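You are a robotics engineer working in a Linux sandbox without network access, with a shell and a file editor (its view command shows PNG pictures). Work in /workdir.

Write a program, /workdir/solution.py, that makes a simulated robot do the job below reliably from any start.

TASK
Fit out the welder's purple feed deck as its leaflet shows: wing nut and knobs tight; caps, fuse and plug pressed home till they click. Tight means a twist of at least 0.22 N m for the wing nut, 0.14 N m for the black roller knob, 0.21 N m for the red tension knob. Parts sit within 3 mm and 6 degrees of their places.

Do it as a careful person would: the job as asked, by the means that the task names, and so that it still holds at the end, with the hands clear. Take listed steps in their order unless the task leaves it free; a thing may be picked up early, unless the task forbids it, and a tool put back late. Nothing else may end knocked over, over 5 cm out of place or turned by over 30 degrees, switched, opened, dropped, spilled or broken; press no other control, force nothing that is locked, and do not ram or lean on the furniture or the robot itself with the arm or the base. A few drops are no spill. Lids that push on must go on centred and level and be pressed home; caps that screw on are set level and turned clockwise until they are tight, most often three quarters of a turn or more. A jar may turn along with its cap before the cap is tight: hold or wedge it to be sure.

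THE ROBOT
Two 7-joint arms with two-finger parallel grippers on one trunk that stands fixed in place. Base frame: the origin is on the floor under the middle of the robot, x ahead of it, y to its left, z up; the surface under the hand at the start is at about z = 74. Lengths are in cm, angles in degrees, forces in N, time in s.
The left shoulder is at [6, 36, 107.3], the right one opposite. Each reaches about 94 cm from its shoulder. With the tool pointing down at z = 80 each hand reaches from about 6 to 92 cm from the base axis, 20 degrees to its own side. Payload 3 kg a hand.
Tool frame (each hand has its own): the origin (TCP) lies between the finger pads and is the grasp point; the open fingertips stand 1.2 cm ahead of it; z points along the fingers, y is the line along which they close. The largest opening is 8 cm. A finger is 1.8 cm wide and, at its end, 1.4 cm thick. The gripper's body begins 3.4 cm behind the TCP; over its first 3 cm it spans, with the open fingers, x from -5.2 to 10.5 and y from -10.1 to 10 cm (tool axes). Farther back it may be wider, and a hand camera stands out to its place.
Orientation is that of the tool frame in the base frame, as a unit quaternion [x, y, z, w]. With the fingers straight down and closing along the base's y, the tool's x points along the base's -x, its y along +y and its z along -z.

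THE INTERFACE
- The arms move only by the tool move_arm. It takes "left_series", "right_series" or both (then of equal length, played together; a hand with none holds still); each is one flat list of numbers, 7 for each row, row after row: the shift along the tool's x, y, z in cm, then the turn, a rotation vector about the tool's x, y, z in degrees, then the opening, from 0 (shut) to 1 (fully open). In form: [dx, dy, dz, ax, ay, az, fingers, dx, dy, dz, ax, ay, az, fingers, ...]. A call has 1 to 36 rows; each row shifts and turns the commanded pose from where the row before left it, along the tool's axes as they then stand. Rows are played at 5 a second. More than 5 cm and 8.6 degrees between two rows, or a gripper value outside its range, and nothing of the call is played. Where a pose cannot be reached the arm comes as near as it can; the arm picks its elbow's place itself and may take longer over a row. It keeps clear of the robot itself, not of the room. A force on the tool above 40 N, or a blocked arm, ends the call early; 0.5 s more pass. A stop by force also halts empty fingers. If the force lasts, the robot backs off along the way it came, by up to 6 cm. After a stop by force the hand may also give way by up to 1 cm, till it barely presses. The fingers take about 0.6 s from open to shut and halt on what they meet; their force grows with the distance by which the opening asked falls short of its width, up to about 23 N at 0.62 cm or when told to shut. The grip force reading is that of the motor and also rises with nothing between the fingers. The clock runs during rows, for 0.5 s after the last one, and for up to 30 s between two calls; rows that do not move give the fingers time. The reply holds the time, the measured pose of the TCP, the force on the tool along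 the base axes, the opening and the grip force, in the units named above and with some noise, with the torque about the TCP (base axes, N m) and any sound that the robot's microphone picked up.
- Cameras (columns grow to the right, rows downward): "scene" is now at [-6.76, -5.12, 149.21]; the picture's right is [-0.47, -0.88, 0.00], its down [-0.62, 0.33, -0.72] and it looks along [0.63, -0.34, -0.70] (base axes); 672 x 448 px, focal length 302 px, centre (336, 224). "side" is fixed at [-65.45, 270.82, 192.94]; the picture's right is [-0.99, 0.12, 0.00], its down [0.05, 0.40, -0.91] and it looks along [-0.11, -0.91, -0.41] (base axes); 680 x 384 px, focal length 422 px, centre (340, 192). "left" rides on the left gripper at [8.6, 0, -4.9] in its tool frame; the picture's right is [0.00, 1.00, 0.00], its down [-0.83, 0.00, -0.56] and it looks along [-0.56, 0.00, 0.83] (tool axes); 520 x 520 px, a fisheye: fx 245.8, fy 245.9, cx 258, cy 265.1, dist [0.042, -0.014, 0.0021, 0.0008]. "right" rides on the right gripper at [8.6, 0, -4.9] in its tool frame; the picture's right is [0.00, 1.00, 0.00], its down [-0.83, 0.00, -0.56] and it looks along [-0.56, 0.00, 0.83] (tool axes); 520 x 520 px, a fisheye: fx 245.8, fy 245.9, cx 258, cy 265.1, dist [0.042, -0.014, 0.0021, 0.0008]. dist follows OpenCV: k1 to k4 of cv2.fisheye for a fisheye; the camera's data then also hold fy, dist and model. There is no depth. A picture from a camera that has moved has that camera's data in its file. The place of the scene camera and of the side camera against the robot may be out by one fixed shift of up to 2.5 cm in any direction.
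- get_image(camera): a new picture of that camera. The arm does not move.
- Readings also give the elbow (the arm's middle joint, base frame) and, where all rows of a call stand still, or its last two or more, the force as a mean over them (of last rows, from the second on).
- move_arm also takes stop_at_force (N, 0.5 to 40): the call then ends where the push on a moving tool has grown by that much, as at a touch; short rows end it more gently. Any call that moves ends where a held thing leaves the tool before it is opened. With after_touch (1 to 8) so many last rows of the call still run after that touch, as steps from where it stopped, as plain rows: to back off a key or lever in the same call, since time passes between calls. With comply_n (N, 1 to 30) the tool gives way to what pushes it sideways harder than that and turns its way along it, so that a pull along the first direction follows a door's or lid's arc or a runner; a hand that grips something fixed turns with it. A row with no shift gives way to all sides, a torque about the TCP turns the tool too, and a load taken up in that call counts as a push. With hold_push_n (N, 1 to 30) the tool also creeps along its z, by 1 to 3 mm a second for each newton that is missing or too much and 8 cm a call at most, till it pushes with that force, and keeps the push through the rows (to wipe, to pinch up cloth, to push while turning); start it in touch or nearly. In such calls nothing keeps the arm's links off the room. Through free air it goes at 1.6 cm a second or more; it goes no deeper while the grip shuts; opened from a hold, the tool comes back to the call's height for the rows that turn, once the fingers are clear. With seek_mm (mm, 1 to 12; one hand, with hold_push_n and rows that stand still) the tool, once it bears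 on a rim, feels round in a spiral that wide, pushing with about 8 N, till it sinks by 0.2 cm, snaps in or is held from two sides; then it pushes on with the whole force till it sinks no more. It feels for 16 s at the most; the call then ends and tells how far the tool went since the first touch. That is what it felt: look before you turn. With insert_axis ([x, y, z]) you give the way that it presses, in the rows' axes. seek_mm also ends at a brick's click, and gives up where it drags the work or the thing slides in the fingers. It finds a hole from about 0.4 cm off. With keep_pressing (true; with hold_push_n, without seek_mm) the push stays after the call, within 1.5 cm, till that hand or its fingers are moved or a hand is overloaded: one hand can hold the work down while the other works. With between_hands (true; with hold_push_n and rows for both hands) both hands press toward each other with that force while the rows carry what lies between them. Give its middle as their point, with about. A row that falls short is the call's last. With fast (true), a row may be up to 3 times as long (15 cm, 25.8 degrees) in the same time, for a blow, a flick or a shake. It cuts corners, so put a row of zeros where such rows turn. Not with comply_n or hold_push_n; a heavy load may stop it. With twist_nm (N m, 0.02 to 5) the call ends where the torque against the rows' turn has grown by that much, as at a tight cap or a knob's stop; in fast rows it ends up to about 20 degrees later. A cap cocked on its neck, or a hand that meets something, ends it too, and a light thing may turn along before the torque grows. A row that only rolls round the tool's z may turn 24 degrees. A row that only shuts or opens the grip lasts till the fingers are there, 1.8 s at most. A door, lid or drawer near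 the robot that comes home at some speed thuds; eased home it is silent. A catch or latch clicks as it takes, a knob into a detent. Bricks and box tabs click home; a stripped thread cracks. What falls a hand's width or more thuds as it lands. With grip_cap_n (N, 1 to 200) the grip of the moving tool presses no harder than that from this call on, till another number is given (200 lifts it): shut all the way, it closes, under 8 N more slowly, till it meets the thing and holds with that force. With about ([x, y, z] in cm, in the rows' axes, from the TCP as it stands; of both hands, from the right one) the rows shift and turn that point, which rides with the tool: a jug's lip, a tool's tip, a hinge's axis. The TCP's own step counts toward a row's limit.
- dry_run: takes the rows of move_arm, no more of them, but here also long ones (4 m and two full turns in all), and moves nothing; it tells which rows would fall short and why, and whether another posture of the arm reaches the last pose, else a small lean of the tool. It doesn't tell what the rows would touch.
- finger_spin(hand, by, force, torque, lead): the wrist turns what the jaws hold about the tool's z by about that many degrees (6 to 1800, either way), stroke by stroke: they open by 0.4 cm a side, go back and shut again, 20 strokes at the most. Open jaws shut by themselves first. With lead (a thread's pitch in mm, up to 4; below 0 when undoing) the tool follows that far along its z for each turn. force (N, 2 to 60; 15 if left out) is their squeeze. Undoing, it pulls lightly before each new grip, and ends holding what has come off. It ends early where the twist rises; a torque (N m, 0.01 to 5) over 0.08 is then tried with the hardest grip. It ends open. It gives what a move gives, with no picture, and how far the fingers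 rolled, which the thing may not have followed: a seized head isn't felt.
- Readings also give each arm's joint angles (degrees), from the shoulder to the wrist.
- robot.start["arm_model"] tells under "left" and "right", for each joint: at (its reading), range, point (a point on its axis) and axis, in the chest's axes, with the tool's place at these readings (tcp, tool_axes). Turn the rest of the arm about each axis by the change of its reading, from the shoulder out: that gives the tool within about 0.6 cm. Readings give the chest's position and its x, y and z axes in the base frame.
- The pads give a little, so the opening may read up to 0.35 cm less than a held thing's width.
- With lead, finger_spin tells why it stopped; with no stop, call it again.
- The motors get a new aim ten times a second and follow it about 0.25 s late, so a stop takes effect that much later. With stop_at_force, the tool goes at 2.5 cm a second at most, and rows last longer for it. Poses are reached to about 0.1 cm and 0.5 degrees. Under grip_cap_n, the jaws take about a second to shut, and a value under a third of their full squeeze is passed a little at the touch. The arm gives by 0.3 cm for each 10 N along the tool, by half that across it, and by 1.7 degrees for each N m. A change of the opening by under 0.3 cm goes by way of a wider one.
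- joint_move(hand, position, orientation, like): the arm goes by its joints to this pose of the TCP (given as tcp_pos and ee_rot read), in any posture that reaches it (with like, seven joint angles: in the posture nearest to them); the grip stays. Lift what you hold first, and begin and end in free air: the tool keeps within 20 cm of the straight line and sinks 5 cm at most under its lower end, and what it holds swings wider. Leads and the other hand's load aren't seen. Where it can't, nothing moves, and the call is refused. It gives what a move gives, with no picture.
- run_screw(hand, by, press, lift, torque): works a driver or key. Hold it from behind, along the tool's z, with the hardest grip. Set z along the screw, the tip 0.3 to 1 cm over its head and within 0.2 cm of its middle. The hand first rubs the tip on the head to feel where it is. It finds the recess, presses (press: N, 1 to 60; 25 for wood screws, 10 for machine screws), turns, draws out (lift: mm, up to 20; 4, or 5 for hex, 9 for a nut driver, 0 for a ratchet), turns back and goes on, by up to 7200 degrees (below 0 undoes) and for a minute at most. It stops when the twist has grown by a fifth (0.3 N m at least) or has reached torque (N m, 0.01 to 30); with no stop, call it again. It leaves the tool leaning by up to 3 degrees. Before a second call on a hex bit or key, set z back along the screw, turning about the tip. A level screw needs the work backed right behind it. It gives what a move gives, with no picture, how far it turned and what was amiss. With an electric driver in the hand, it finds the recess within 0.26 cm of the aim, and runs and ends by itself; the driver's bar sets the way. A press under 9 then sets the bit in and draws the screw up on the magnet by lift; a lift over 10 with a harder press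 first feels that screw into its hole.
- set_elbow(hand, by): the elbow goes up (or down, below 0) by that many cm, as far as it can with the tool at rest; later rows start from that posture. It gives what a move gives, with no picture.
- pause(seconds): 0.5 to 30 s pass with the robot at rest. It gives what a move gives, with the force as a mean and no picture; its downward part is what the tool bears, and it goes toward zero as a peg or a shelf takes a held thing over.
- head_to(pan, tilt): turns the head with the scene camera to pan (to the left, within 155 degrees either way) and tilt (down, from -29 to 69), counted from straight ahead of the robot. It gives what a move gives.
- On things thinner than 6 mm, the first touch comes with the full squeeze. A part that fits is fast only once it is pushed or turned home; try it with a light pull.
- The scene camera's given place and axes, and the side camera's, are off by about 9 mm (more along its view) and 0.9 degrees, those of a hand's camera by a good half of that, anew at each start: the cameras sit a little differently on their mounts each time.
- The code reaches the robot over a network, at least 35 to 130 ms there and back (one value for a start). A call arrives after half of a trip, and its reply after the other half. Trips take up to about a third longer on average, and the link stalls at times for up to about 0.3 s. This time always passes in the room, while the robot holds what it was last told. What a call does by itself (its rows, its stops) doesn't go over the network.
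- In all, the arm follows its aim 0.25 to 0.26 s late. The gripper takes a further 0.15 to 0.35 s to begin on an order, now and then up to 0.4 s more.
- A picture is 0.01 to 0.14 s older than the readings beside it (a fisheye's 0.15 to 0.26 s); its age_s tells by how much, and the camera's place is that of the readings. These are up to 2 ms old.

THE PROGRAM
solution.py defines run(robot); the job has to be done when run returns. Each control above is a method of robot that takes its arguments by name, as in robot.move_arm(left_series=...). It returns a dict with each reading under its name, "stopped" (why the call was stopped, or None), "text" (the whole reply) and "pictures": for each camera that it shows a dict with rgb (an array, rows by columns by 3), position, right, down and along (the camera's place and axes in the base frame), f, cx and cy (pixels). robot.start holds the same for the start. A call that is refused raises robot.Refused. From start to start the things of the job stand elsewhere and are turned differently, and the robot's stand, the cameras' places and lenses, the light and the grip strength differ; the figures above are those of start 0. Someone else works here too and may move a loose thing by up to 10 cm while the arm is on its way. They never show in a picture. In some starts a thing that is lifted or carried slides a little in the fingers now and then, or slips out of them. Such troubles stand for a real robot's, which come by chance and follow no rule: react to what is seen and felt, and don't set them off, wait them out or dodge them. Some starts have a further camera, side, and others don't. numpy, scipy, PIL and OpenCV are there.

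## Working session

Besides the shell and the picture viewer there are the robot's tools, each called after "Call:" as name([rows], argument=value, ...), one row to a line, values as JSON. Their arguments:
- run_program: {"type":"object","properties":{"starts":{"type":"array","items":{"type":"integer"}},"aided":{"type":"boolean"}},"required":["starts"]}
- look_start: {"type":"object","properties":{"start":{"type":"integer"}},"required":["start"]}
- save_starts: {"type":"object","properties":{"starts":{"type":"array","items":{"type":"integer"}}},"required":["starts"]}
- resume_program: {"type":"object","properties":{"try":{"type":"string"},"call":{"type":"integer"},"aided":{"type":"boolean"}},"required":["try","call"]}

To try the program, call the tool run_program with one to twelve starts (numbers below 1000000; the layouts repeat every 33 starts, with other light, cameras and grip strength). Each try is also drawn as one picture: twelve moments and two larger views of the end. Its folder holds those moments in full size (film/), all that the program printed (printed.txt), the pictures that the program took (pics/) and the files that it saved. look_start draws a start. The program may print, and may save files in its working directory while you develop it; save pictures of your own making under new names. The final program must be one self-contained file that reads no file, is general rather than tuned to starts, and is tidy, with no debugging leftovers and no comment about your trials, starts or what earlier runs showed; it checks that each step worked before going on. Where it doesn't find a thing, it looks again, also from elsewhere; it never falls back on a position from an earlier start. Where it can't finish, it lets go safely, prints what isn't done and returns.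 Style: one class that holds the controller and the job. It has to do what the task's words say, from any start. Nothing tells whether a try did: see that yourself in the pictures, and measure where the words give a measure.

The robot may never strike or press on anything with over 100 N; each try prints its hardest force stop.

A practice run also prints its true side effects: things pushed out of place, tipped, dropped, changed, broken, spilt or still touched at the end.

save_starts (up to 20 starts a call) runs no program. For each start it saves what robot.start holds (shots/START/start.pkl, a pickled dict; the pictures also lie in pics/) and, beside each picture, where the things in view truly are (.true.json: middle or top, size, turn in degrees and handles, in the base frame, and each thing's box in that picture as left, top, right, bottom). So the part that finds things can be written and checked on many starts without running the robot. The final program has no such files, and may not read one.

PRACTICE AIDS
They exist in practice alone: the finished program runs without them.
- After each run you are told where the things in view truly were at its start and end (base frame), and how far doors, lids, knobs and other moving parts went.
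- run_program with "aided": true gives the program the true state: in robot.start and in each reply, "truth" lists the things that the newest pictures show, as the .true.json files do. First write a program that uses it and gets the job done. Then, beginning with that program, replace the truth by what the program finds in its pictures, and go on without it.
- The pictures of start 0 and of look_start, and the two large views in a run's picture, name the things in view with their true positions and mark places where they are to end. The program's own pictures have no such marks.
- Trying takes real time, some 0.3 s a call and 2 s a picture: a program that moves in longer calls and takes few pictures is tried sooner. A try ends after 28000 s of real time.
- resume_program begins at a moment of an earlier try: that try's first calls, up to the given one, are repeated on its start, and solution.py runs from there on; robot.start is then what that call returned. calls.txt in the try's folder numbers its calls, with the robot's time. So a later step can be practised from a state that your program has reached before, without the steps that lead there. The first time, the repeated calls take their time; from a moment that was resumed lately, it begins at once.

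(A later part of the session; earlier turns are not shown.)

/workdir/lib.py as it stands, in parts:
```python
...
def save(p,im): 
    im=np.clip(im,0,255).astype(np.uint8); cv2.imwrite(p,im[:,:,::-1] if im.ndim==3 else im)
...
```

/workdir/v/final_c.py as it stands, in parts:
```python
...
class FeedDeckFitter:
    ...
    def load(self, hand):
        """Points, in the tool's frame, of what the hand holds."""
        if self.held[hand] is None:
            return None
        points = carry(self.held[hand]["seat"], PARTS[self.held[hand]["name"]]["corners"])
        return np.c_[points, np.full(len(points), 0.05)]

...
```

View /workdir/runs/055_start150/film.png

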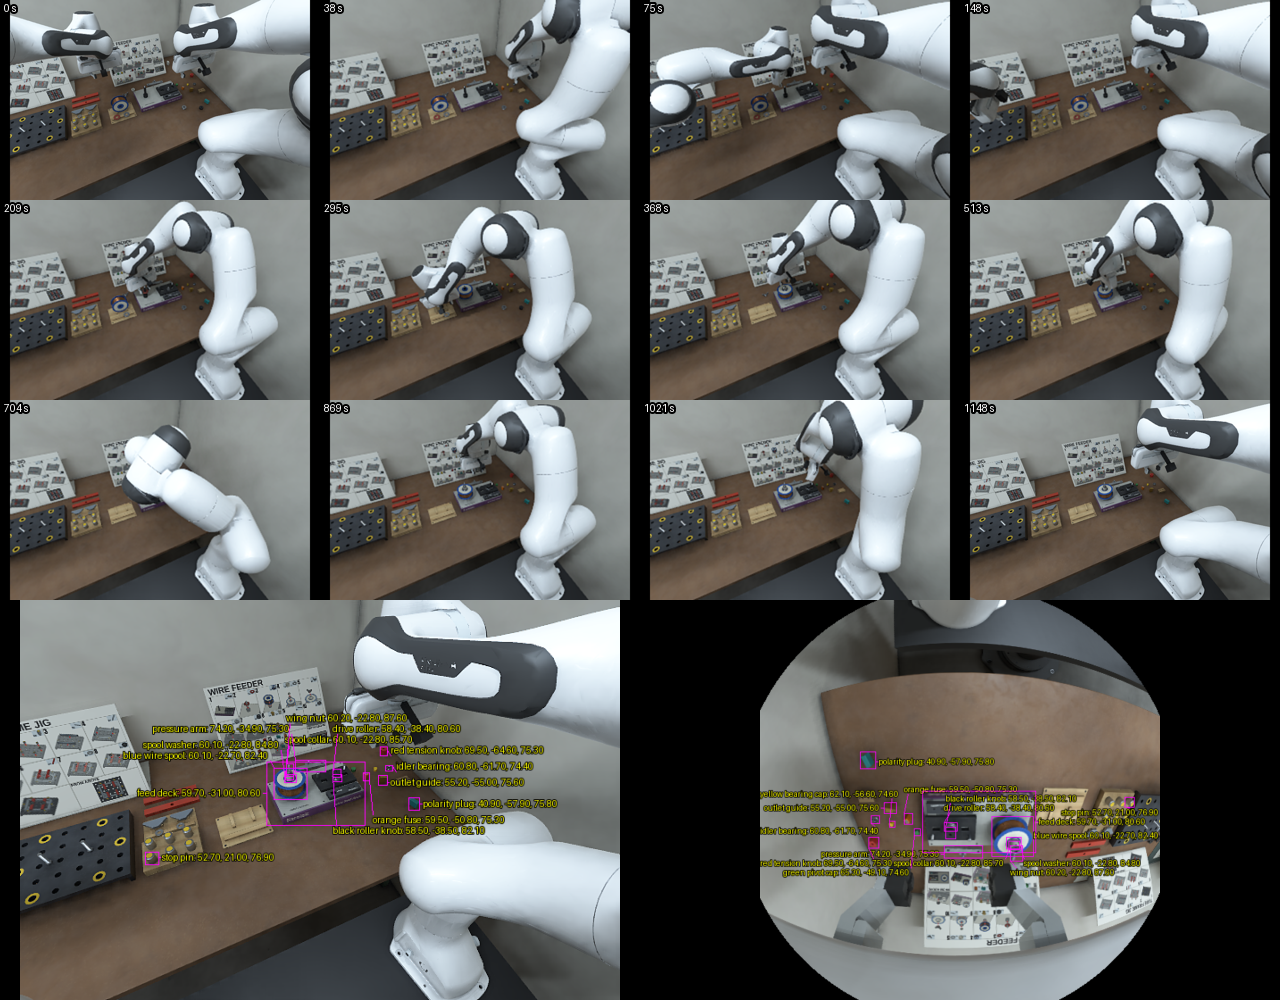

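View /workdir/runs/055_start151/film.png

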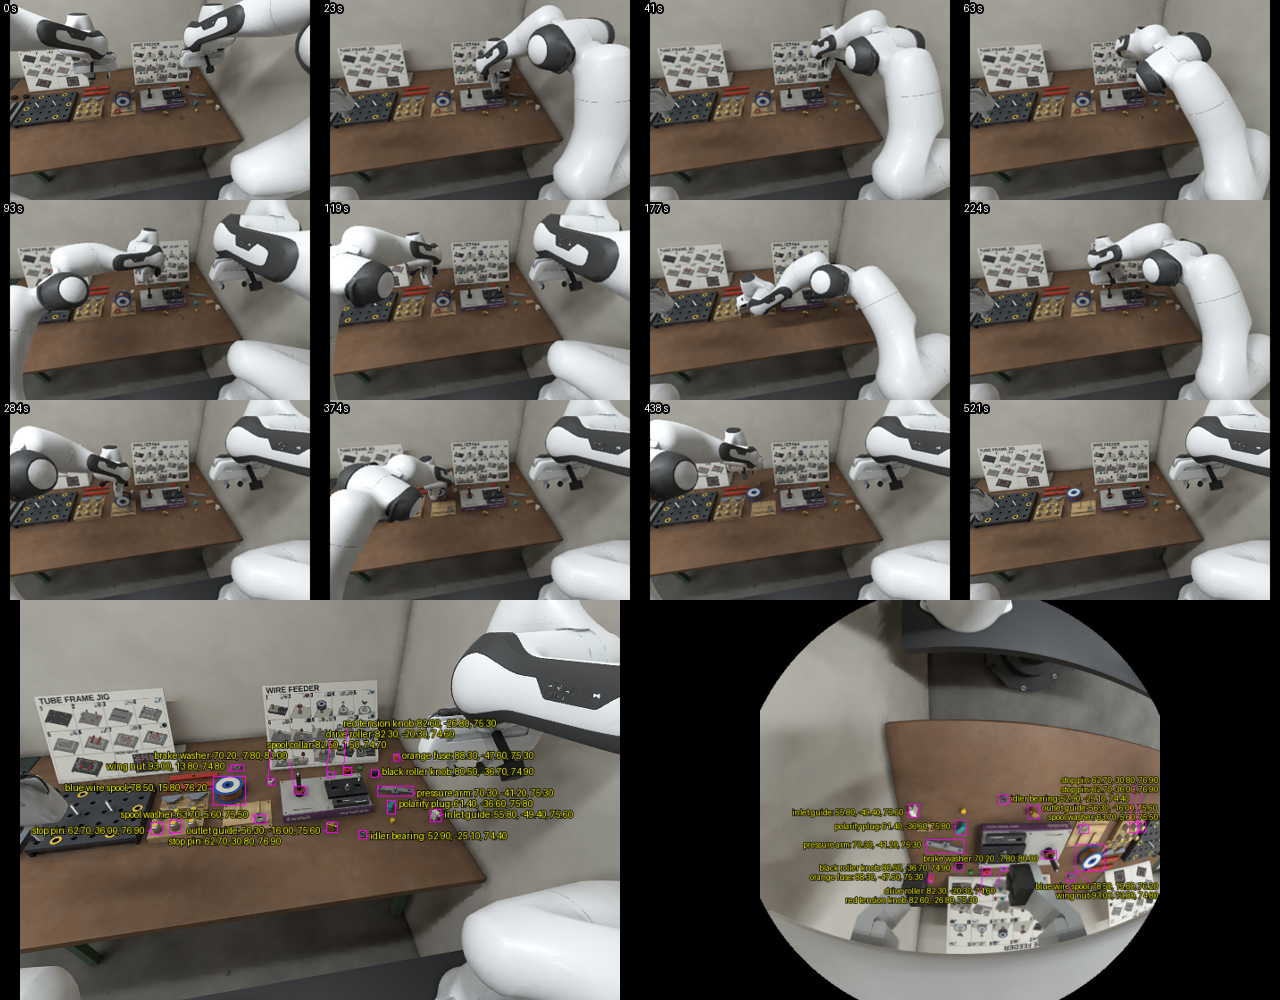

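```bash
cd /workdir; cat src/65_fitting.py; ls runs/055_start150 runs/055_start150/pics | head -30; ls runs/055_start150/pics | wc -l;  ls runs/055_start151/pics | wc -l
```

```text
    # ---- Taking and setting down ----

    def held_pose(self, hand):
        return self.pose(hand) @ self.held[hand]["seat"]

    def refit(self, name, views, spread=0.4):
        """Corrects the place of a resting part by pictures of it. Returns the share of its edges that match."""
        spec, pose = PARTS[name], self.things[name]["pose"]
        middle = carry(pose, spec["middle"])
        turns = 8 * bool(spec["period"] or 10 < tilt_of(pose) < 170)
        pose, share = fit_edges(spec["solids"], pose, views, [spread, spread, 0, 0, 0, turns], (8, 5, 3, 2, 1.5),
                                self.covers(middle, but=(name,)), axes=shift(*middle))
        self.note("refit", name, (inverse(self.on_deck()) @ pose)[:3, 3], "moved", gap(pose, self.things[name]["pose"])[0], "yaw", yaw_of(pose), "share", share, "miss", self.true_miss(name, pose))  #dev
        self.add_thing(name, spec["solids"], pose)
        return share

    def close_in(self, hand, name, opening, away, path):
        """Takes the hand to a little away from the start of a path at a part, and has a close look at the part.
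        Returns that start, corrected by what is seen."""
        expected = self.things[name]["pose"]
        self.set_fingers(hand, opening)
        if not self.go(hand, shift(*HOVER * away) @ path[0], path):
            self.spurned.append(path[0])
            raise Trouble(f"the {hand} hand finds no way to the {name}")
        if self.refit(name, [self.look(hand)]) < 0.45:
            self.lose(name)
            raise Trouble(f"the {name} is not where it was")
        tool = self.things[name]["pose"] @ inverse(expected) @ path[0]
        if self.hand_slack(tool, opening) < -0.1:
            raise Trouble(f"the {name} has to be reached in another way")
        self.settle(hand, shift(*HOVER * away) @ tool, within=0.08)
        return tool

    def take(self, grasp):
        """Picks a part up."""
        hand, name = grasp["hand"], grasp["name"]
        lift = LIFT + max(0.0, PARTS[name]["travel"] - self.above_seat(name))
        self.note("TAKE", name, hand, "lean", grasp["lean"], "yaw", split_turn(grasp["tool"])[1], "opening", grasp["opening"], "turns", grasp["turns"])  #dev
        tool = self.close_in(hand, name, grasp["opening"], UP, [grasp["tool"]])
        touched = self.move_by(hand, -HOVER * UP, step=0.25, stop_at_force=4)
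        short = (self.pose(hand) - tool)[2, 3]
        if short > 0.35:
            self.tell(hand, "blocked")  #dev
            self.spurned.append(grasp["tool"])
            self.lose(name)
            raise Trouble(f"the fingers met something on their way round the {name}")
        self.settle(hand, shift(z=(short + 0.05) * bool(touched)) @ tool, within=0.06)
        missed = (inverse(self.pose(hand)) @ tool)[:3, 3] * [1, 0, 1]
        self.set_fingers(hand, 0.0)
        self.tell(hand, "shut", missed)  #dev
        rest = self.things[name]["pose"]
        self.lose(name)
        if self.width(hand) < 0.3 or abs(self.width(hand) + 0.1 - grasp["width"]) > (1.5 if grasp["turns"] else 0.3):
            self.set_fingers(hand, grasp["opening"])
            raise Trouble(f"the fingers did not close on the {name}")
        seat = shift(*missed) @ grasp["seat"]
        self.held[hand] = held = dict(grasp, seat=seat, seen=seat, rest=rest, width=self.width(hand) + 0.1)
        held["seen"] = self.seen_in_hand(hand, self.look(hand), [0.3 if grasp["turns"] else 0.05, 0.05, 0.05, 0, 0, 0])[0]
        if gap(held["seen"], seat)[0] > 0.12:
            held["seat"] = held["seen"]
        self.move_by(hand, lift * UP)

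    def seen_in_hand(self, hand, view, spread, slid=0.0):
        """The held part's pose in the tool's frame that fits the picture, and the share of its edges that match.
        The spread counts along level axes, y being the line of the fingers; for a hand on its side, along its own."""
        held, axes = self.held[hand], view["tool"]
        if abs(axes[2, 1]) < 0.7:
            axes = shift(*axes[:3, 3]) @ turn(z=np.degrees(np.arctan2(-axes[0, 1], axes[1, 1])))
        pose, share = fit_edges(PARTS[held["name"]]["solids"], view["tool"] @ shift(z=slid) @ held["seen"], [view], spread,
                                (10, 6, 4, 3, 2, 1.5), axes=axes)
        seen = inverse(view["tool"]) @ pose
        self.note("hold", held["name"], "moved", seen[:3, 3] - held["seen"][:3, 3], rotation_vector(seen @ inverse(held["seen"])), "share", share, "true-held", self.true_miss(held["name"], view["tool"] @ held["seat"]), level=spread[0] == 0.4)  #dev
        return seen if share > 0.35 else held["seen"], share

    def check_hold(self, hand, view):
        """Notes how the part has slid in the fingers since it was last seen there."""
        held = self.held[hand]
        name = held["name"]
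        seen, share = self.seen_in_hand(hand, view, [0.3, 0.1, 0.3, 1, 0, 1] if name == "spool" else [0.01, 0.01, 0.4, 0.2, 0.7, 0])
        if share < 0.45:
            far, merit = max((self.seen_in_hand(hand, view, [0.4, 0.05, 0.4, 0.5, 2, 1], slid)
                              for slid in np.arange(0, 0.7 + 0.4 * PARTS[name]["radius"], 0.6)), key=lambda fit: fit[1])
            if merit > share + 0.25 and gap(far, held["seen"])[0] > 0.62:
                self.note("FAR SLIDE", far[:3, 3] - held["seen"][:3, 3], merit, self.true_miss(name, view["tool"] @ far))  #dev
                seen = far
        slid, turned = gap(seen, held["seen"])
        if slid > 0.07 or turned > 2 or name in ("spool", "pressure arm"):
            held["seat"], held["seen"] = seen if name == "spool" else seen @ inverse(held["seen"]) @ held["seat"], seen

    def let_go(self, hand, pose):
        """Opens the fingers, notes the part as resting at the pose, and takes the hand away from it."""
        name, level = self.held[hand]["name"], abs(self.aim[hand][2, 2]) < 0.3
        self.held[hand] = None
        self.add_thing(name, PARTS[name]["solids"], pose)
        for _ in range(2):
            self.set_fingers(hand, FULL_OPENING if level else self.width(hand) + 0.6)
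            if self.width(hand) < self.opening[hand] + 0.2:
                break
        if level:
            for pose in way_poses(self.aim[hand], self.aim[hand] @ shift(z=-WITHDRAWAL), step=0.3):
                self.play(hand, [pose], rest=2)
        self.move_by(hand, (HOVER + 2 * level) * UP, step=0.7)

    def lose(self, name):
        self.last_seen[name] = carry(self.things.pop(name)["pose"], PARTS[name]["middle"])

    def openness(self, spot, but=None):
        """How far a spot on the table is from the nearest thing, or from the table's edge."""
        return min((inverse(self.on_deck()) @ [*spot, 1])[0] - TABLE_FRONT,
                   *(clearance(thing["solids"], thing["pose"], spot[None] + 0.4 * UP)[0]
                     for name, thing in self.things.items() if name not in ("table", but)))

    def set_down(self, hand):
        """Puts the held part on a roomy spot in front of the deck, as upright as it will go.
        The spool, which might roll, rather goes back to where it stood, as does a part for which there is no spot."""
        held = self.held[hand]
        name, (tool, tilt) = held["name"], self.righting(held)
        self.note("SET DOWN", name, "tilt", tilt)  #dev
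        spec, here = PARTS[name], self.pose(hand)[:3, 3]

        def cost(spot):
            reach = np.hypot(*(spot - self.chain["right"]["points"][0])[:2])
            return 0.05 * np.linalg.norm(spot - here) + 0.25 * abs(reach - 55) - min(self.openness(spot), 9.0 + spec["radius"])

        spots = [self.on_deck(x, y)[:3, 3] for x in range(-28, -12, 3) for y in range(-18, 34, 3)]
        goals = [shift(*spot) @ turn(z=yaw) @ tool for spot in sorted(spots, key=cost)[:30]
                 for yaw in (0, 45, -45, 90, -90, 135, -135, 180) if name != "spool" or self.has_failed(held["tool"])]
        roomy = (goal for goal in goals if self.hand_slack(goal, held["width"] + 1, ("table",), self.load(hand)) > 0.8)
        for goal in itertools.chain(roomy, [held["rest"] @ inverse(held["seat"])]):
            if self.go(hand, shift(z=HOVER) @ goal, [goal]):
                break
        else:
            raise Trouble(f"there is no spot to set the {name} down")
        floor = carry(goal @ held["seat"], spec["corners"])[:, 2].min()
        self.check_hold(hand, self.look(hand))
        self.move_by(hand, (floor + 0.6 - carry(self.held_pose(hand), spec["corners"])[:, 2].min()) * UP, step=0.5)
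        self.feel(hand, -1.2 * UP, force=3)
        pose = self.held_pose(hand)
        self.let_go(hand, pose)
        self.lose(name)
        if abs(pose[2, 2]) < 0.5 and not spec["two_sided"]:
            self.laid[name] = pose[:3, 2]

    def sweep(self, name, along, length, behind):
        """How the shut fingertips, or one open one, can take a part farthest along a way, from behind it or on its top; or None."""
        corners = carry(self.things[name]["pose"], PARTS[name]["corners"])
        middle = carry(self.things[name]["pose"], PARTS[name]["middle"])
        floor, top, best = corners[:, 2].min(), corners[:, 2].max(), None
        for sides, (lean, roll), yaw in itertools.product(((1, -1), (1,), (-1,)), SLANTS, range(0, 360, 90)):
            opening = FULL_OPENING * (len(sides) == 1)
            tool = turn(z=np.degrees(np.arctan2(along[1], along[0])) + yaw) @ turn(x=roll) @ tool_pose((0, 0, 0), 0, lean)
            tips = carry(tool, np.vstack([(FINGER[:, :3] + [0, opening / 2, 0]) * [1, side, 1] for side in sides]))
            tips = tips[tips[:, 2] < tips[:, 2].min() + (top - floor if behind else 0.05)]
            contact = np.r_[tips.mean(0)[:2], tips[:, 2].min()]
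            back = ((tips - contact) @ along).max() + ((middle - corners) @ along).max() + 0.4 if behind else 0.3
            tool = shift(*np.r_[middle[:2], (floor if behind else top) + 0.15] - back * along - contact) @ tool
            hands = [hand for hand in HANDS if not too_far(self.chain[hand], tool)]
            if not hands or self.has_failed(tool) \
                    or any(self.hand_slack(shift(z=height) @ tool, opening) < 0.09 for height in (0, 1, 2.5, HOVER, 10)):
                continue
            path = list(itertools.takewhile(
                lambda pose: all(self.hand_slack(shift(z=height) @ pose, opening, [name]) > 0.09 for height in (0, HOVER)),
                (shift(*step * along) @ tool for step in range(length + 1))))
            for hand in hands:
                for joints in itertools.islice(self.postures(hand, shift(z=HOVER) @ tool), 2):
                    steps = len(self.trace(hand, joints, path)) - 1
                    if steps > (len(best["path"]) if best else 2):
                        best = {"hand": hand, "opening": opening, "path": path[:steps], "behind": behind}
            if best and len(best["path"]) > length:
                break
        return best

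    def is_handy(self, name, way):
        """Whether a hand would get hold of the part if that were shifted by way."""
        thing = self.things[name]
        self.add_thing(name, thing["solids"], shift(*way) @ thing["pose"])
        handy = any(self.can_take(hand, grasp) for grasp in self.grasp_options(name, GRASP_RANGES[0]) for hand in HANDS) \
            or name == "spool" and self.best_tipping() is not None
        self.things[name] = thing
        return handy

    def best_sweep(self, name):
        """The sweep that is most likely to get a part out into the open and within reach; None if there is none."""
        corners = carry(self.things[name]["pose"], PARTS[name]["corners"])
        foot = np.r_[corners.mean(0)[:2], corners[:, 2].min()]
        body = np.c_[corners + 0.1 * UP, np.zeros(len(corners))]
        least = min(0.0, self.slack(body, [name])) - 0.1

        def cost(way):
            reach = min(np.hypot(*(foot + way - self.chain[hand]["points"][0])[:2]) for hand in HANDS)
            return 0.7 * max(0.0, reach - 72) - min(self.openness(foot + way, name), 8.0) + 0.1 * np.linalg.norm(way)

        ways, sweeps = [], []
        for along in np.c_[circle(1.0), np.zeros(24)]:
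            free = itertools.takewhile(lambda length: self.slack(placed(shift(*length * along), body), [name]) > least, range(1, 11))
            ways += sorted(((cost(length * along), length, along) for length in free if length > 2), key=lambda way: way[0])[:1]
        for behind, (_, length, along) in itertools.product((True, False), sorted(ways, key=lambda way: way[0])[:12]):
            sweep = self.sweep(name, along, length, behind)
            if sweep is not None:
                way = (sweep["path"][-1] - sweep["path"][0])[:3, 3]
                if self.is_handy(name, way):
                    return sweep
                sweeps.append((cost(way) - 0.5 * behind, sweep))
        return min(sweeps, key=lambda sweep: sweep[0], default=(0, None))[1]

    def drag(self, name, hand, opening, path, behind):
        """Draws a part that no hand gets round to a better place."""
        way = (path[-1] - path[0])[:3, 3]
        self.note("DRAG", name, hand, opening, way, behind, *split_turn(path[0]))  #dev
        tool = self.close_in(hand, name, opening, UP, path)
        self.spurned.append(tool)
        self.lose(name)
        self.move_by(hand, (0.5 - HOVER) * UP, step=0.25, stop_at_force=4)
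        if self.pose(hand)[2, 3] < tool[2, 3] + 0.7:
            self.settle(hand, shift(z=0.5) @ tool, within=0.08)
            self.feel(hand, -1.0 * UP, force=4)
            self.tell(hand, "touched", self.pose(hand)[2, 3] - tool[2, 3])  #dev
            if name == "spool" and not behind:
                start = self.aim[hand]
                self.play(hand, [start] * 8 + way_poses(start, shift(*way) @ start, step=0.4), hold_push_n=14,
                          insert_axis=(-start[2, :3]).tolist())
            else:
                self.move_by(hand, (0.3 if behind else -0.15) * UP)
                self.move_by(hand, way, step=0.3, stop_at_force=12)
            self.last_seen[name] = self.last_seen[name] + (self.pose(hand) - tool)[:3, 3] * [1, 1, 0]
            self.tell(hand, "dragged", self.pose(hand)[2, 3] - tool[2, 3])  #dev
            self.move_by(hand, -0.3 * behind * unit(way))
        self.move_by(hand, HOVER * UP, step=0.7)

    def tipping_ways(self):
        """Yields the ways in which the fingertips can lift the lying spool by its upper flange till it stands on its rim:
        what speaks against each, and the tool's path."""
        spec, pose = PARTS["spool"], self.things["spool"]["pose"]
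        lying = pose @ shift(*spec["middle"]) @ turn(x=180 * (pose[2, 2] < 0))
        rims = np.c_[spec["corners"] - spec["middle"], np.zeros(len(spec["corners"]))]
        lowest, least = carry(lying, rims[:, :3])[:, 2].min(), min(0.0, self.slack(placed(lying, rims), ["spool"])) - 0.15
        for yaw, steep in itertools.product(range(0, 360, 15), (30, 40, 50)):
            start = lying @ turn(z=yaw)
            pivot = carry(start, [-spec["radius"], 0, -spec["height"] / 2])
            if pivot[2] > lowest + 0.7:
                continue
            raised = np.degrees(np.arcsin(start[2, 0]))
            stages = {angle: turn_at(pivot, *-angle * unit(start[:3, 1] * [1, 1, 0])) @ start
                      for angle in np.linspace(0, 84 - raised, 29)}
            path = [stage @ facing((3.45, 0, 1.7 - 0.8 * np.tan(np.radians(slant))), (0.9, 0, FINGERTIP), 0, slant - 90)
                    for angle, stage in stages.items() for slant in [max(0.0, steep - angle)]]
            ends = [pose @ shift(z=-back) for pose in (path[0], path[-1]) for back in (HOVER / 2, HOVER)]
            standing = turn_at(pivot, *(raised - 90) * unit(start[:3, 1] * [1, 1, 0])) @ start
            if not self.has_failed(path[0]) and all(self.hand_slack(pose, FORK, ["spool"]) > 0.3 for pose in path[::4] + ends) \
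                    and all(self.slack(placed(stage, rims), ["spool", "table"]) > least for stage in (*list(stages.values())[::7], standing)):
                room = self.openness(np.r_[standing[:2, 3], pivot[2] + 1], "spool")
                yield steep / 10 + 3 * (pivot[2] - lowest) - min(room, 8.0) / 2 + abs(wrap(split_turn(path[0])[1])) / 60, path

    def best_tipping(self):
        """A hand that can stand the spool on its rim, and its path; None if there is none or the spool does not lie."""
        if off_upright(PARTS["spool"], self.things["spool"]["pose"]) > 25:
            for (_, path), hand in itertools.product(sorted(self.tipping_ways(), key=lambda way: way[0]), HANDS):
                if any(self.can_follow(hand, joints, path) for joints in self.postures(hand, path[0] @ shift(z=-HOVER))):
                    return hand, path
        return None

    def tip_up(self, hand, path):
        """Stands the spool on its rim, since the fingers do not get round it while it lies."""
        self.note("TIP UP", hand, *split_turn(path[0]))  #dev
        tool = self.close_in(hand, "spool", FORK, -path[0][:3, 2], path)
        self.spurned.append(path[0])
        self.lose("spool")
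        self.slide(hand, tool, step=0.25, stop_at_force=5)
        self.spy(hand, "spool")  #dev
        if gap(self.pose(hand), tool)[0] < 0.6:
            self.play(hand, [tool @ inverse(path[0]) @ pose for pose in path], rest=3, stop_at_force=15)
            self.spy(hand, "spool")  #dev
        self.slide(hand, self.aim[hand] @ shift(z=-HOVER), step=0.4)
runs/055_start150:
calls.txt
film
film.png
pics
printed.txt
solution.py

runs/055_start150/pics:
000_left.json
000_left.png
000_right.json
000_right.png
000_scene.json
000_scene.png
000_side.json
000_side.png
002_right.json
002_right.png
004_left.json
004_left.png
009_right.json
009_right.png
013_right.json
013_right.png
017_right.json
017_right.png
020_right.json
020_right.png
024_right.json
192
108
```

```bash
cd /workdir; cat src/60_handling.py src/57_searching.py
```

```text
    # ---- Choosing how to hold a part ----

    def load(self, hand):
        """Points, in the tool's frame, of what the hand holds."""
        if self.held[hand] is None:
            return None
        points = carry(self.held[hand]["seat"], PARTS[self.held[hand]["name"]]["corners"])
        return np.c_[points, np.full(len(points), 0.05)]

    def in_reach(self, hand, pose):
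        return next(self.postures(hand, pose), None) is not None

    def grasp_options(self, name, ranges):
        """Ways to take the part where it stands, the plainest first. With a skew or roll the fingers turn it as they shut."""
        spec, pose = PARTS[name], self.things[name]["pose"]
        step, leans, asides, skews, rolls = ranges
        floor, options = self.things[name]["low"][2] + 0.08, {}
        for (rank, hold), spin in itertools.product(enumerate(spec["grips"]), np.arange(0, 360, spec["period"] or step)):
            frame = pose @ turn(z=spin) @ hold["frame"]
            slope = np.degrees(np.arcsin(np.clip(frame[2, 1], -1, 1)))
            if abs(slope) > 25 or name == "spool" and frame[2, 0] < 0.85:
                continue
            middle, deep, brim = frame[:3, 3], frame[2, 3] - 0.7, min(frame[2, 3] + 0.1, self.things[name]["high"][2] - 0.55)
            levelled = turn_at(middle, *slope * unit(np.cross(UP, frame[:3, 1]))) @ pose
            for tips, flip, lean, aside, skew, roll in itertools.product(
                    {deep, max(deep, floor)}, (-90, 90), leans, asides, skews if hold["length"] else (0,), rolls):
                yaw, (slant, askew, aslope) = yaw_of(frame @ turn(z=90)) + flip, np.radians(np.abs([lean, skew, roll]))
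                height = tips + FINGERTIP * np.cos(slant) + 0.9 * np.sin(slant) - middle[2]
                within = tool_pose((aside, 0, height), 0, lean)
                tool = shift(*middle) @ turn(z=yaw + skew) @ turn(x=roll) @ within
                span = hold["width"] * np.cos(askew) + hold["length"] * np.sin(askew) + 2.0 * np.sin(aslope + np.radians(abs(slope)))
                raised = bool(roll) * max(0.0, floor - tips + (span / 2 + 1.7) * np.sin(aslope))
                if roll and tips + raised + hold["width"] / 2 * np.sin(aslope) > brim:
                    continue
                options.setdefault((*np.round(tool[:3].ravel(), 2), rank), {
                    "name": name, "tool": shift(z=raised) @ tool,
                    "seat": inverse(shift(*middle) @ turn(z=yaw) @ within) @ levelled, "width": hold["width"], "span": span,
                    "lean": lean, "turns": bool(skew or roll or abs(slope) > 5), "plain": not (lean or aside or skew or roll or rank),
                    "cost": abs(lean) + 3 * (lean > 0) + 14 * abs(aside) + 2 * abs(skew) + 3 * abs(roll) + 2 * abs(slope) + abs(wrap(yaw)) / 30
                    + 25 * min(rank, 3) * (spec["period"] != 90) + 15 * (tips > deep + 0.2) + 40 * (1 - frame[2, 0]) * (name == "spool")})
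        return sorted(options.values(), key=lambda option: option["cost"])

    def can_take(self, hand, grasp):
        """Whether the hand gets round the part and away with it; notes the opening that it needs."""
        tool, part_itself = grasp["tool"], (grasp["name"],)
        if self.held[hand] or too_far(self.chain[hand], tool) or self.has_failed(tool):
            return False
        way = [shift(z=height) @ tool for height in (0, 1, 2.5, HOVER)]
        for spare, need in ((1.2, 0.4), (0.6, 0.15)):
            grasp["opening"], grasp["tight"] = min(grasp["span"] + spare, FULL_OPENING), need < 0.4
            if all(self.hand_slack(shift(z=need) @ pose, grasp["opening"], part_itself) >= need and
                   self.hand_slack(pose, grasp["opening"]) >= 0 for pose in way):
                return self.hand_slack(tool, grasp["span"] + 0.3, part_itself if grasp["turns"] else ()) >= 0 \
                    and self.in_reach(hand, tool) and self.in_reach(hand, way[-1])
        return False

    def seatings(self, hand, grasp, need=0.06):
        """Yields ways to bring the held part to its place, the lowest and roomiest first: its pose on the deck,
        the tool's pose, and how far above that the fingers have to let go."""
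        spec, screwed = PARTS[grasp["name"]], PARTS[grasp["name"]]["fixing"] == "screw"
        level = grasp["name"] == "spool"
        opening, backs = (FULL_OPENING, (0, WITHDRAWAL / 2, WITHDRAWAL)) if level else (grasp["width"] + 0.5, (0,))
        found = []
        for yaw, over in itertools.product(range(0, 360, 15 if screwed else spec["period"] or 15),
                                           (np.eye(4), shift(z=spec["height"]) @ turn(y=180))[:1 + spec["two_sided"]]):
            place = spec["seat"] @ turn(z=yaw) @ over
            tool = self.on_deck() @ place @ inverse(grasp["seat"])
            if tool[2, 2] > (0.1 if level else -0.99 if screwed else -0.4) or too_far(self.chain[hand], tool):
                continue
            short, room = spec["travel"] + 0.4, 0.0
            for lower in np.r_[np.arange(spec["travel"] + 0.2, 0.05, -0.25), 0.0]:
                slack = min(self.hand_slack(shift(z=lower) @ tool @ shift(z=-back), opening, (grasp["name"],)) for back in backs)
                if slack < need + 0.2 * level:
                    break
                short, room = lower, slack
            if short <= (0 if screwed else spec["travel"] - 0.5):
                found.append({"place": place, "tool": tool, "short": short, "cost": 4 * short - 3 * min(room, 0.6)
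                              + abs(wrap(split_turn(tool)[1] - 10 - screwed * STROKE / 2)) / 60})
        for seating in sorted(found, key=lambda seating: seating["cost"]):
            if self.in_reach(hand, shift(z=seating["short"]) @ seating["tool"]):
                yield seating

    def righting(self, grasp):
        """The tool's pose over the origin that sets the held part down as upright as the table allows,
        and the tilt that is left."""
        spec, points = PARTS[grasp["name"]], hand_points(grasp["width"] + 0.7)
        best = None, 180.0
        for lean in sorted(grasp["lean"] + np.arange(-120, 121, 2.5), key=abs):
            tool = tool_pose((0, 0, 0), 0, lean)
            pose = tool @ grasp["seat"]
            if abs(lean) < 65 and off_upright(spec, pose) < best[1] - 1:
                tool = shift(*-pose[:2, 3], -carry(pose, spec["corners"])[:, 2].min()) @ tool
                if (carry(tool, points[:, :3])[:, 2] > points[:, 3] - 0.01).all():
                    best = tool, off_upright(spec, pose)
        return best

    def direct_grasp(self, name):
        """The best grasp from which the part goes straight onto the deck; None if there is none."""
        spec, best, tried = PARTS[name], None, {}
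        for grasp, hand in itertools.product(self.grasp_options(name, GRASP_RANGES[0]), HANDS):
            cost = grasp["cost"] + 40 * (hand == "left") * (name != "spool")
            key = hand, *np.round(grasp["seat"][:3, 0 if spec["period"] else 2:], 1).ravel()
            if best and cost > best["cost"] or len(tried) > (15 if best else 70) or tried.get(key, True) is None \
                    or spec["fixing"] == "screw" and not grasp["plain"] or not self.can_take(hand, grasp):
                continue
            if key not in tried:
                tried[key] = next((seating["short"] for seating in self.seatings(hand, grasp)), None)
            if tried[key] is not None:
                cost += 8 * grasp["tight"] + 10 * min(tried[key], 1.0) + tried[key]
                if best is None or cost < best["cost"]:
                    best = dict(grasp, hand=hand, cost=cost)
        return best

    def any_grasp(self, name):
        """A grasp that gets the part away from where it is, and rights it as far as may be; or None."""
        tilt = off_upright(PARTS[name], self.things[name]["pose"])
        for ranges in GRASP_RANGES:
            options = self.grasp_options(name, ranges)
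            if tilt > 10:
                options.sort(key=lambda grasp: grasp["cost"] + 3 * self.righting(grasp)[1])
            for grasp, hand in itertools.product(options, HANDS):
                if self.can_take(hand, grasp):
                    return dict(grasp, hand=hand)
        return None

    # ---- Finding the parts ----

    def chart(self, views, centre, length, width):
        """A chart of the table round a point, with the level tops of the deck, the cradle and the fitted spool."""
        floors = [(DECK[index], self.on_deck()) for index in (0, 2, 3)]
        if "cradle" in self.things:
            floors += [(piece, self.things["cradle"]["pose"]) for piece in CRADLE[:2]]
        if "spool" in self.mounted:
            floors.append((PARTS["spool"]["solids"][2], self.on_deck() @ PARTS["spool"]["seat"]))
        centre = shift(*centre[:2], TABLE) @ turn(z=yaw_of(self.on_deck()))
        return make_chart(views, centre, length, width, floors, self.covers(centre[:3, 3], reach=length))

    def is_taken(self, spec, pose):
        """Whether a thing at this pose would be inside a known one, or off the table."""
        points = np.vstack([inner_points(spec["solids"][0], pose), carry(pose, [piece["middle"] for piece in spec["solids"]])])
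        return self.slack(np.c_[points, np.zeros(len(points))], ["cradle", *self.vague()]) < -0.25 \
            or (inverse(self.on_deck()) @ pose)[0, 3] < TABLE_FRONT

    def sightings(self, chart, spec, places, wary=False, leaning=False):
        """Yields, for each place on the chart, the pose that a thing has if it is there, with its merit and a rank."""
        for score, poses in sorted(places, key=lambda place: -place[0]):
            if all(self.is_taken(spec, pose) for pose in poses):
                continue
            middle = carry(poses[0], spec["middle"])
            covers = self.covers(middle)
            views = nearest_views([layer["view"] for layer in chart["layers"]], middle, covers)
            if leaning:
                pose, share = locate_leaning(spec, poses[0], views, covers)
            else:
                pose, share = locate(spec["solids"], poses, 1.6 if spec["radius"] > 4 else 0.8, views, covers)
            merit = share * min(1.0, hue_share(spec, pose, views, covers) / 0.55) * min(1.0, len(views) / 2)
            merit *= (not self.is_taken(spec, pose)) * (agreement(spec, pose, views, covers) if wary else 1.0)
            edges = sum(len(drawn_edges(view, spec["solids"], pose, covers)[0]) for view in views)
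            self.note("   sight", (inverse(self.on_deck()) @ pose)[:3, 3], round(tilt_of(pose)), share, merit, score, edges, level=1)  #dev
            yield {"pose": pose, "merit": merit, "score": score, "rank": merit + 0.25 * score + 0.2 * np.log(edges + 1)}

    def sight(self, chart, spec, rests, count=16):
        """The pose on the chart that a thing most likely has, and its merit."""
        best = None, 0.0
        places = [place for rest in rests for place in likely_places(chart, spec, rest)]
        for sighting in itertools.islice(self.sightings(chart, spec, places), count):
            if sighting["merit"] > best[1]:
                best = sighting["pose"], sighting["merit"]
            if best[1] > SURE:
                break
        return best

    def sight_spool(self, chart):
        """The same for the spool, in any pose."""
        spec, best = PARTS["spool"], (None, 0.0)
        heights = (2.5, 5.5, 9.0)
        blue = ndimage.gaussian_filter([np.nan_to_num(known_mean(chart_slice(chart, height, spec["hue"]), 0)) for height in heights],
                                       (0, 3 / CELL, 3 / CELL))
        peaks = np.argwhere((blue == ndimage.maximum_filter(blue, (5, 25, 25))) & (blue > 0.03))
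        for level, row, column in sorted(peaks, key=lambda peak: -blue[tuple(peak)])[:3]:
            middle = np.maximum(chart["points"][row, column] + 2.5 * UP, [-np.inf, -np.inf, TABLE + heights[level]])
            for _ in range(2):
                covers = self.covers(middle, but=[name for name in PARTS if name not in self.mounted])
                views = nearest_views([layer["view"] for layer in chart["layers"]], middle, (), 4)
                if len(views) < 2:
                    break
                pose, share = locate_spool(middle, views, covers)
                merit = share * min(1.0, hue_share(spec, pose, views, covers) / 0.35)
                self.note("   spool", blue[level, row, column], middle - carry(pose, spec["middle"]), round(tilt_of(pose)), share, merit, level=1)  #dev
                if merit > SURE:
                    return pose, merit
                best, middle = max(best, (pose, merit), key=lambda sighting: sighting[1]), carry(pose, spec["middle"])
        return best

    def note_part(self, name, pose):
        """Notes where a part rests, in place of the clutter for which it may have been taken.
        Of the spool's two faces, the one toward the robot is to go up."""
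        middle = carry(pose, PARTS[name]["middle"])
        for other in self.vague():
            low, high = self.things[other]["low"], self.things[other]["high"]
            if other != "unseen" and np.hypot(*((low + high) / 2 - middle)[:2]) < PARTS[name]["radius"] + 1:
                del self.things[other]
        if name == "spool" and pose[0, 2] > 0.1:
            pose = pose @ shift(z=PARTS[name]["height"]) @ turn(y=180)
        self.add_thing(name, PARTS[name]["solids"], pose)

    def find_cradle(self, views):
        """Places the cradle in which the spool stands."""
        middle = carry(self.things["spool"]["pose"], PARTS["spool"]["middle"])
        axis, covers = self.things["spool"]["pose"][:3, 2], self.covers(middle)
        poses = [shift(*middle[:2], TABLE) @ turn(z=np.degrees(np.arctan2(axis[1], axis[0])) + side + yaw) @ shift(-2.9, 0.4)
                 for side in (0, 180) for yaw in (-3, 0, 3)]
        pose, share = locate(CRADLE, poses, 1.4, nearest_views(views, middle + 5.5 * UP, covers, 8), covers)
        self.note("cradle", (inverse(self.on_deck()) @ pose)[:3, 3], yaw_of(pose) - yaw_of(self.on_deck()), share)  #dev
        if share > 0.4:
            self.add_thing("cradle", CRADLE, pose)

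    def find_parts(self, views):
        """Places the parts that the pictures show, the plainest first, and notes all else as clutter."""
        chart = self.chart(views, self.on_deck(2, 5)[:3, 3], 80, 94)
        pose, merit = self.sight_spool(chart)
        self.note("FOUND", "spool", merit, pose is not None and self.true_miss("spool", pose))  #dev
        if merit > LIKELY:
            self.note_part("spool", pose)
            self.find_cradle(views)
        missing = sorted((name for name in PARTS if name != "spool"),
                         key=lambda name: -PARTS[name]["radius"] - 9 * np.linalg.norm(PARTS[name]["hue"]))
        for least in (SURE, LIKELY):
            for name in list(missing):
                rest, heights = resting_poses(PARTS[name])[0], [0.0, CRADLE[1]["high"]][:1 + ("washer" in name)]
                pose, merit = self.sight(chart, PARTS[name], [shift(z=height) @ rest for height in heights])
                self.note("FOUND", name, merit, pose is not None and self.true_miss(name, pose))  #dev
                if merit > least or merit > LIKELY and np.linalg.norm(PARTS[name]["hue"]) > 0.3:
                    self.note_part(name, pose)
                    missing.remove(name)
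                elif pose is not None:
                    self.last_seen[name] = carry(pose, PARTS[name]["middle"])
        pose, merit = self.sight(chart, HOLDER, [np.eye(4)], count=4)
        self.note("holder", merit, pose is not None and (inverse(self.on_deck()) @ pose)[:3, 3])  #dev
        if merit > LIKELY:
            self.add_thing("holder", HOLDER["solids"], pose)
        del self.things["unseen"]
        chart = self.chart(views, self.on_deck(2, 5)[:3, 3], 80, 94)
        known = [(thing["solids"], thing["pose"]) for name, thing in self.things.items() if name != "table"]
        for number, block in enumerate(clutter(chart, known)):
            self.add_thing(f"clutter {number}", [block], chart["corner"])

    def look_round(self, point, distance, count):
        """Pictures of a point from several sides."""
        views = []
        for hand in sorted(HANDS, key=lambda hand: hand == ("left" if (inverse(self.on_deck()) @ [*point, 1])[1] < 20 else "right")):
            while len(views) < count:
                view = self.look_at(hand, point, distance, steep=65 if views else 85, unlike=views)
                if view is None:
                    break
                views.append(view)
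        return views

    def search(self, name):
        """Looks for a part where it was last seen and then all over the table, in any pose.
        If it is nowhere to be made out for sure, the best guess has to do."""
        self.checkpoint("lost " + name + str(self.robot.count))  #dev
        last, guess = self.last_seen.get(name, self.on_deck(-12)[:3, 3]), (None, 0.35)
        steps = [(self.search_round, last, 0), (self.search_post, (self.on_deck() @ PARTS[name]["seat"])[:3, 3], -2),
                 (self.search_plates, self.on_deck(-1.5, -7.5, 6)[:3, 3], 18),
                 *((self.search_round, self.on_deck(x, y)[:3, 3], 0) for x in (-22, 0, 18) for y in (-28, -8, 10, 28))]
        for step, spot, _ in sorted(steps, key=lambda step: np.hypot(*(step[1] - last)[:2]) + step[2]):
            guess = max(guess, step(name, spot), key=lambda sighting: sighting[1])
            self.laid.pop(name, None)
            if guess[1] > LIKELY:
                break
        if guess[0] is None:
            raise Failure(f"the {name} is not to be found")
        self.note_part(name, guess[0])

    def best_sighting(self, name, views, place, size, everywhere=False):
        """The most likely pose of a part that lies anyhow within a square round the place; and its merit."""
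        if name == "spool":
            return self.sight_spool(self.chart(views, place, size + 16, size + 16))
        spec, chart, laid = PARTS[name], self.chart(views, place, size, size), self.laid.get(name, np.zeros(3))
        places = [(score, [pose for pose in poses if pose[:3, 2] @ laid > -0.3])
                  for rest in resting_poses(spec) for score, poses in likely_places(chart, spec, rest, everywhere)]
        found = list(itertools.islice(self.sightings(chart, spec, places, wary=True), None if everywhere else 20))
        best = max(found, key=lambda sighting: sighting["rank"], default={"pose": None, "merit": 0.0})
        if best["merit"] < 0.62:
            plainest = sorted(found, key=lambda sighting: -sighting["merit"] - sighting["score"])[:3]
            least = max(0.35 + 0.25 * (size < 20), best["merit"] + 0.12)
            for sighting in self.sightings(chart, spec, [(0, [seen["pose"]]) for seen in plainest], wary=True, leaning=True):
                if sighting["merit"] > max(least, best["merit"]):
                    best = sighting
        return best["pose"], best["merit"]

    def search_round(self, name, spot, first=(19, 44, False)):
        """Looks for a part within a hand's length of a spot, and more closely at what may be it.
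        Returns its pose and that pose's merit."""
        spec, pose, merit = PARTS[name], None, 0.0
        place = self.chart([], spot, 0, 0)["points"][0, 0] + UP
        for distance, size, everywhere in (first, (13, 14, False), (13, 14, False)):
            views = self.look_round(place, distance + spec["radius"], 2 + (size < 20))
            if not views:
                return pose, merit
            pose, merit = self.best_sighting(name, views, place, size, everywhere)
            self.note("SEARCH", name, place - self.on_deck()[:3, 3], distance, merit, pose is not None and (round(tilt_of(pose)), self.true_miss(name, pose)), self.true(name))  #dev
            if merit < 0.25:
                break
            near, plain = np.linalg.norm(carry(pose, spec["middle"]) - place) < 3, tilt_of(pose) < 10 and merit > SURE
            if near and (size < 20 or plain) or everywhere and merit > LIKELY or name == "spool" and merit > SURE:
                return pose, merit
            place = carry(pose, spec["middle"])
        return None, 0.0

    def search_plates(self, name, spot):
        """The same for the deck's black plates, against which a dark part shows by its edges alone."""
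        return self.search_round(name, spot, first=(14, 14, True))

    def search_post(self, name, spot):
        """The same for the part's own post or socket."""
        spec, seat = PARTS[name], self.on_deck() @ PARTS[name]["seat"]
        views = self.look_round(spot + spec["height"] * UP, 13 + spec["radius"], 3)
        pose, merit = self.pose_on_post(name, seat, views)
        self.note("POST", name, (pose - seat)[2, 3], merit, self.true(name))  #dev
        return pose, merit * (merit > LIKELY)

    def above_seat(self, name):
        """How far above its seat a part is known to sit; infinite if it is not on its post."""
        seat = self.on_deck() @ PARTS[name]["seat"]
        off = carry(self.things[name]["pose"], PARTS[name]["middle"]) - carry(seat, PARTS[name]["middle"])
        return off[2] if np.hypot(*off[:2]) < 0.3 and off[2] > -0.2 else np.inf

    def pose_on_post(self, name, seat, views):
        """The pose, on or over its seat, in which the pictures show a part; and how well it fits there."""
        spec, covers = PARTS[name], self.covers(seat[:3, 3], but=(name,))
        yaws = np.arange(0, spec["period"] or 1, 10) if spec["fixing"] == "screw" else [0]
        options = [(shift(z=height) @ seat @ turn(z=yaw)) for height in np.arange(0, spec["travel"] + 0.5, 0.1) for yaw in yaws]
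        pose = max(options, key=lambda pose: edge_scores(spec["solids"], pose, np.zeros((1, 3)), views, covers)[0])
        pose, share = fit_edges(spec["solids"], pose, views, [0.04, 0.04, 0.04, 0, 0, 3], (3, 2, 1.5), covers)
        return pose, share * min(1.0, hue_share(spec, pose, views, covers) / 0.55)
```

```bash
cd /workdir; python3 - <<'E'
import glob,json,numpy as np
for r in ("055_start150","055_start151"):
    print(r)
    calls={int(l.split()[0]):l.split()[1] for l in open(f"runs/{r}/calls.txt") if l[0].isdigit()}
    fs=sorted(glob.glob(f"runs/{r}/pics/*.json"),key=lambda f:int(f.split('/')[-1].split('_')[0]))
    for f in fs:
        n=int(f.split('/')[-1].split('_')[0])
        if (r.endswith("150") and 440<n<560) or (r.endswith("151") and n>130):
            d=json.load(open(f)); print(f.split('/')[-1][:-5],calls.get(n),np.round(d["position"],0),np.round(d["along"],1),end=" | ")
    print()
E
sed -n 1,3p runs/055_start150/calls.txt; cat src/49_class.py; grep -n "GRASP_RANGES =" -A6 src/*.py; grep -n "SLANTS =" src/*.py
```

```text
055_start150
505_right 869.2 [ 55. -31.  92.] [ 0.2 -0.5 -0.8] | 512_right 878.8 [ 85. -63.  81.] [ 0.7  0.6 -0.4] | 523_right 901.3 [ 88. -53.  95.] [-0.2  0.1 -1. ] | 527_right 906.1 [ 77. -55.  89.] [ 0.9 -0.  -0.3] | 532_right 917.1 [ 78. -59.  96.] [-0.   0.4 -0.9] | 537_right 924.5 [ 67. -53.  92.] [ 0.7 -0.4 -0.5] | 540_right 928.9 [ 74. -39.  95.] [ 0.6 -0.  -0.8] | 545_right 941.1 [ 62. -39.  89.] [ 0.9  0.  -0.3] | 549_right 946.2 [ 73. -21.  95.] [ 0.6 -0.  -0.8] | 552_right 956.1 [ 72. -31.  92.] [ 0.4  0.7 -0.5] | 557_right 967.5 [ 60. -35.  96.] [ 0.4  0.  -0.9] | 
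055_start151
132_right 225.9 [ 63. -10.  95.] [ 0.4  0.1 -0.9] | 192_right 314.9 [ 63. -10.  94.] [ 0.4  0.1 -0.9] | 198_left 327.0 [69. 18. 92.] [ 0.  -0.6 -0.8] | 203_left 331.6 [69. 18. 88.] [ 0.  -0.6 -0.8] | 209_left 360.3 [64. 10. 99.] [ 0.6  0.  -0.8] | 214_left 374.3 [52. 10. 92.] [ 0.9  0.  -0.3] | 219_left 382.8 [69. 18. 92.] [-0.  -0.6 -0.8] | 223_left 388.7 [69. 18. 88.] [-0.  -0.6 -0.8] | 231_left 416.0 [65. 10. 99.] [ 0.6  0.  -0.8] | 235_left 423.4 [52. 10. 92.] [ 0.9  0.  -0.3] | 241_left 438.3 [87. 19. 89.] [ 0.  -0.6 -0.8] | 253_left 461.0 [67. 13. 97.] [ 0.7 -0.  -0.7] | 257_left 471.8 [76. 23. 97.] [ 0. -0. -1.] | 264_left 488.0 [76.  8. 90.] [ 0.   0.1 -1. ] | 271_left 495.4 [68. 12. 97.] [ 0.7  0.  -0.7] | 275_left 506.4 [77. 22. 97.] [ 0. -0. -1.] | 280_left 521.3 [69. 16. 97.] [ 0.7 -0.  -0.7] | 284_left None [78. 26. 97.] [ 0. -0. -1.] | 288_left None [69. 16. 97.] [ 0.7 -0.  -0.7] | 293_left None [78. 26. 97.] [ 0. -0. -1.] | 297_left None [69. 16. 97.] [ 0.7 -0.  -0.7] | 301_left None [78. 26. 97.] [ 0. -0. -1.] | 306_left None [69. 16. 97.] [ 0.7  0.  -0.7] | 310_left None [78. 26. 97.] [ 0. -0. -1.] | 314_left None [69. 16. 97.] [ 0.7 -0.  -0.7] | 318_left None [78. 26. 97.] [ 0. -0. -1.] | 
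1 0.8 s move_arm
2 0.9 s get_image
3 1.8 s move_arm


class Trouble(Exception):
    """A step did not work as planned."""


class Failure(Exception):
    """The job cannot go on."""


class FeedDeckFitter:
    """Controls the two arms and fits out the feed deck."""

    def __init__(self, robot):
        self.robot = robot
        self.state = robot.start
        chest = shift(*self.state["chest position"])
        chest[:3, :3] = Rotation.from_matrix(np.transpose(self.state["chest axes"])).as_matrix()
        self.chain = {hand: read_chain(self.state["arm_model"][hand], chest, SIDE[hand]) for hand in HANDS}
        self.offset = {hand: np.zeros(3) for hand in HANDS}
        self.aim = {hand: self.pose(hand) for hand in HANDS}
        self.opening = dict.fromkeys(HANDS, FULL_OPENING)
        self.mount = {hand: np.zeros(6) for hand in HANDS}
        self.held = dict.fromkeys(HANDS)
        self.things = {}
        self.last_seen = {}
        self.laid = {}
        self.mounted = []
        self.spurned = []
        self.heard = []
        self.bumps = 0
        self.balance = dict.fromkeys(HANDS)
        self.parked = set()
        self.resting = {}
        for hand in HANDS:
            self.note_rest(hand)
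src/20_robot.py:24:GRASP_RANGES = ((15, range(-50, 31, 10), (0, 0.5, -0.5), (0,), (0,)),
src/20_robot.py-25-                (7.5, range(-55, 36, 5), (0, 0.4, -0.4, 0.7, -0.7), range(-40, 41, 10), (0,)),
src/20_robot.py-26-                (15, range(-45, 31, 15), (0, 0.5, -0.5), range(-40, 41, 20), (-30, -22, -15, 15, 22, 30)))
src/20_robot.py-27-
src/20_robot.py-28-# The leans and rolls with which the fingertips may push a part, the slightest first.
src/20_robot.py-29-SLANTS = sorted(itertools.product((0, 15, -15, 30, -30, -36, -42), (0, 12, -12, 24, -24)), key=lambda slant: np.hypot(*slant))
src/20_robot.py-30-
src/20_robot.py:29:SLANTS = sorted(itertools.product((0, 15, -15, 30, -30, -36, -42), (0, 12, -12, 24, -24)), key=lambda slant: np.hypot(*slant))
```

```bash
cd /workdir; python3 - <<'E'
from PIL import Image
import glob
def sheet(r,names,out):
    im=Image.new("RGB",(520*3,520*((len(names)+2)//3)))
    for i,n in enumerate(names):
        im.paste(Image.open(f"runs/{r}/pics/{n}.png"),(520*(i%3),520*(i//3)))
    im.save(out)
sheet("055_start150",["512_right","523_right","527_right","532_right","537_right","540_right"],"v/a.png")
sheet("055_start151",["203_left","223_left","241_left","257_left","264_left","284_left"],"v/b.png")
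E
sed -n '500,530p' runs/055_start150/calls.txt | tr '\n' ';'; ls runs | grep -E "start(18|51|84|117|19|52|85|118)$"
```

```text
500 857.7 s get_image;501 861.0 s move_arm;502 861.8 s move_arm;503 861.9 s get_image;504 865.7 s joint_move;505 869.2 s move_arm;506 870.0 s move_arm;507 870.1 s get_image;508 872.7 s joint_move;509 874.6 s move_arm;510 875.4 s move_arm;511 875.5 s get_image;512 878.8 s move_arm;513 879.6 s move_arm;514 879.8 s get_image;515 882.8 s joint_move;516 885.5 s move_arm;517 886.3 s move_arm;518 886.4 s get_image;519 888.6 s joint_move;520 892.0 s move_arm;521 892.8 s move_arm;522 893.0 s get_image;523 901.3 s move_arm;524 902.9 s move_arm;525 903.7 s move_arm;526 903.8 s get_image;527 906.1 s joint_move;528 907.9 s move_arm;529 908.7 s move_arm;530 908.9 s get_image;033_start18
034_start18
040_start117
040_start118
```

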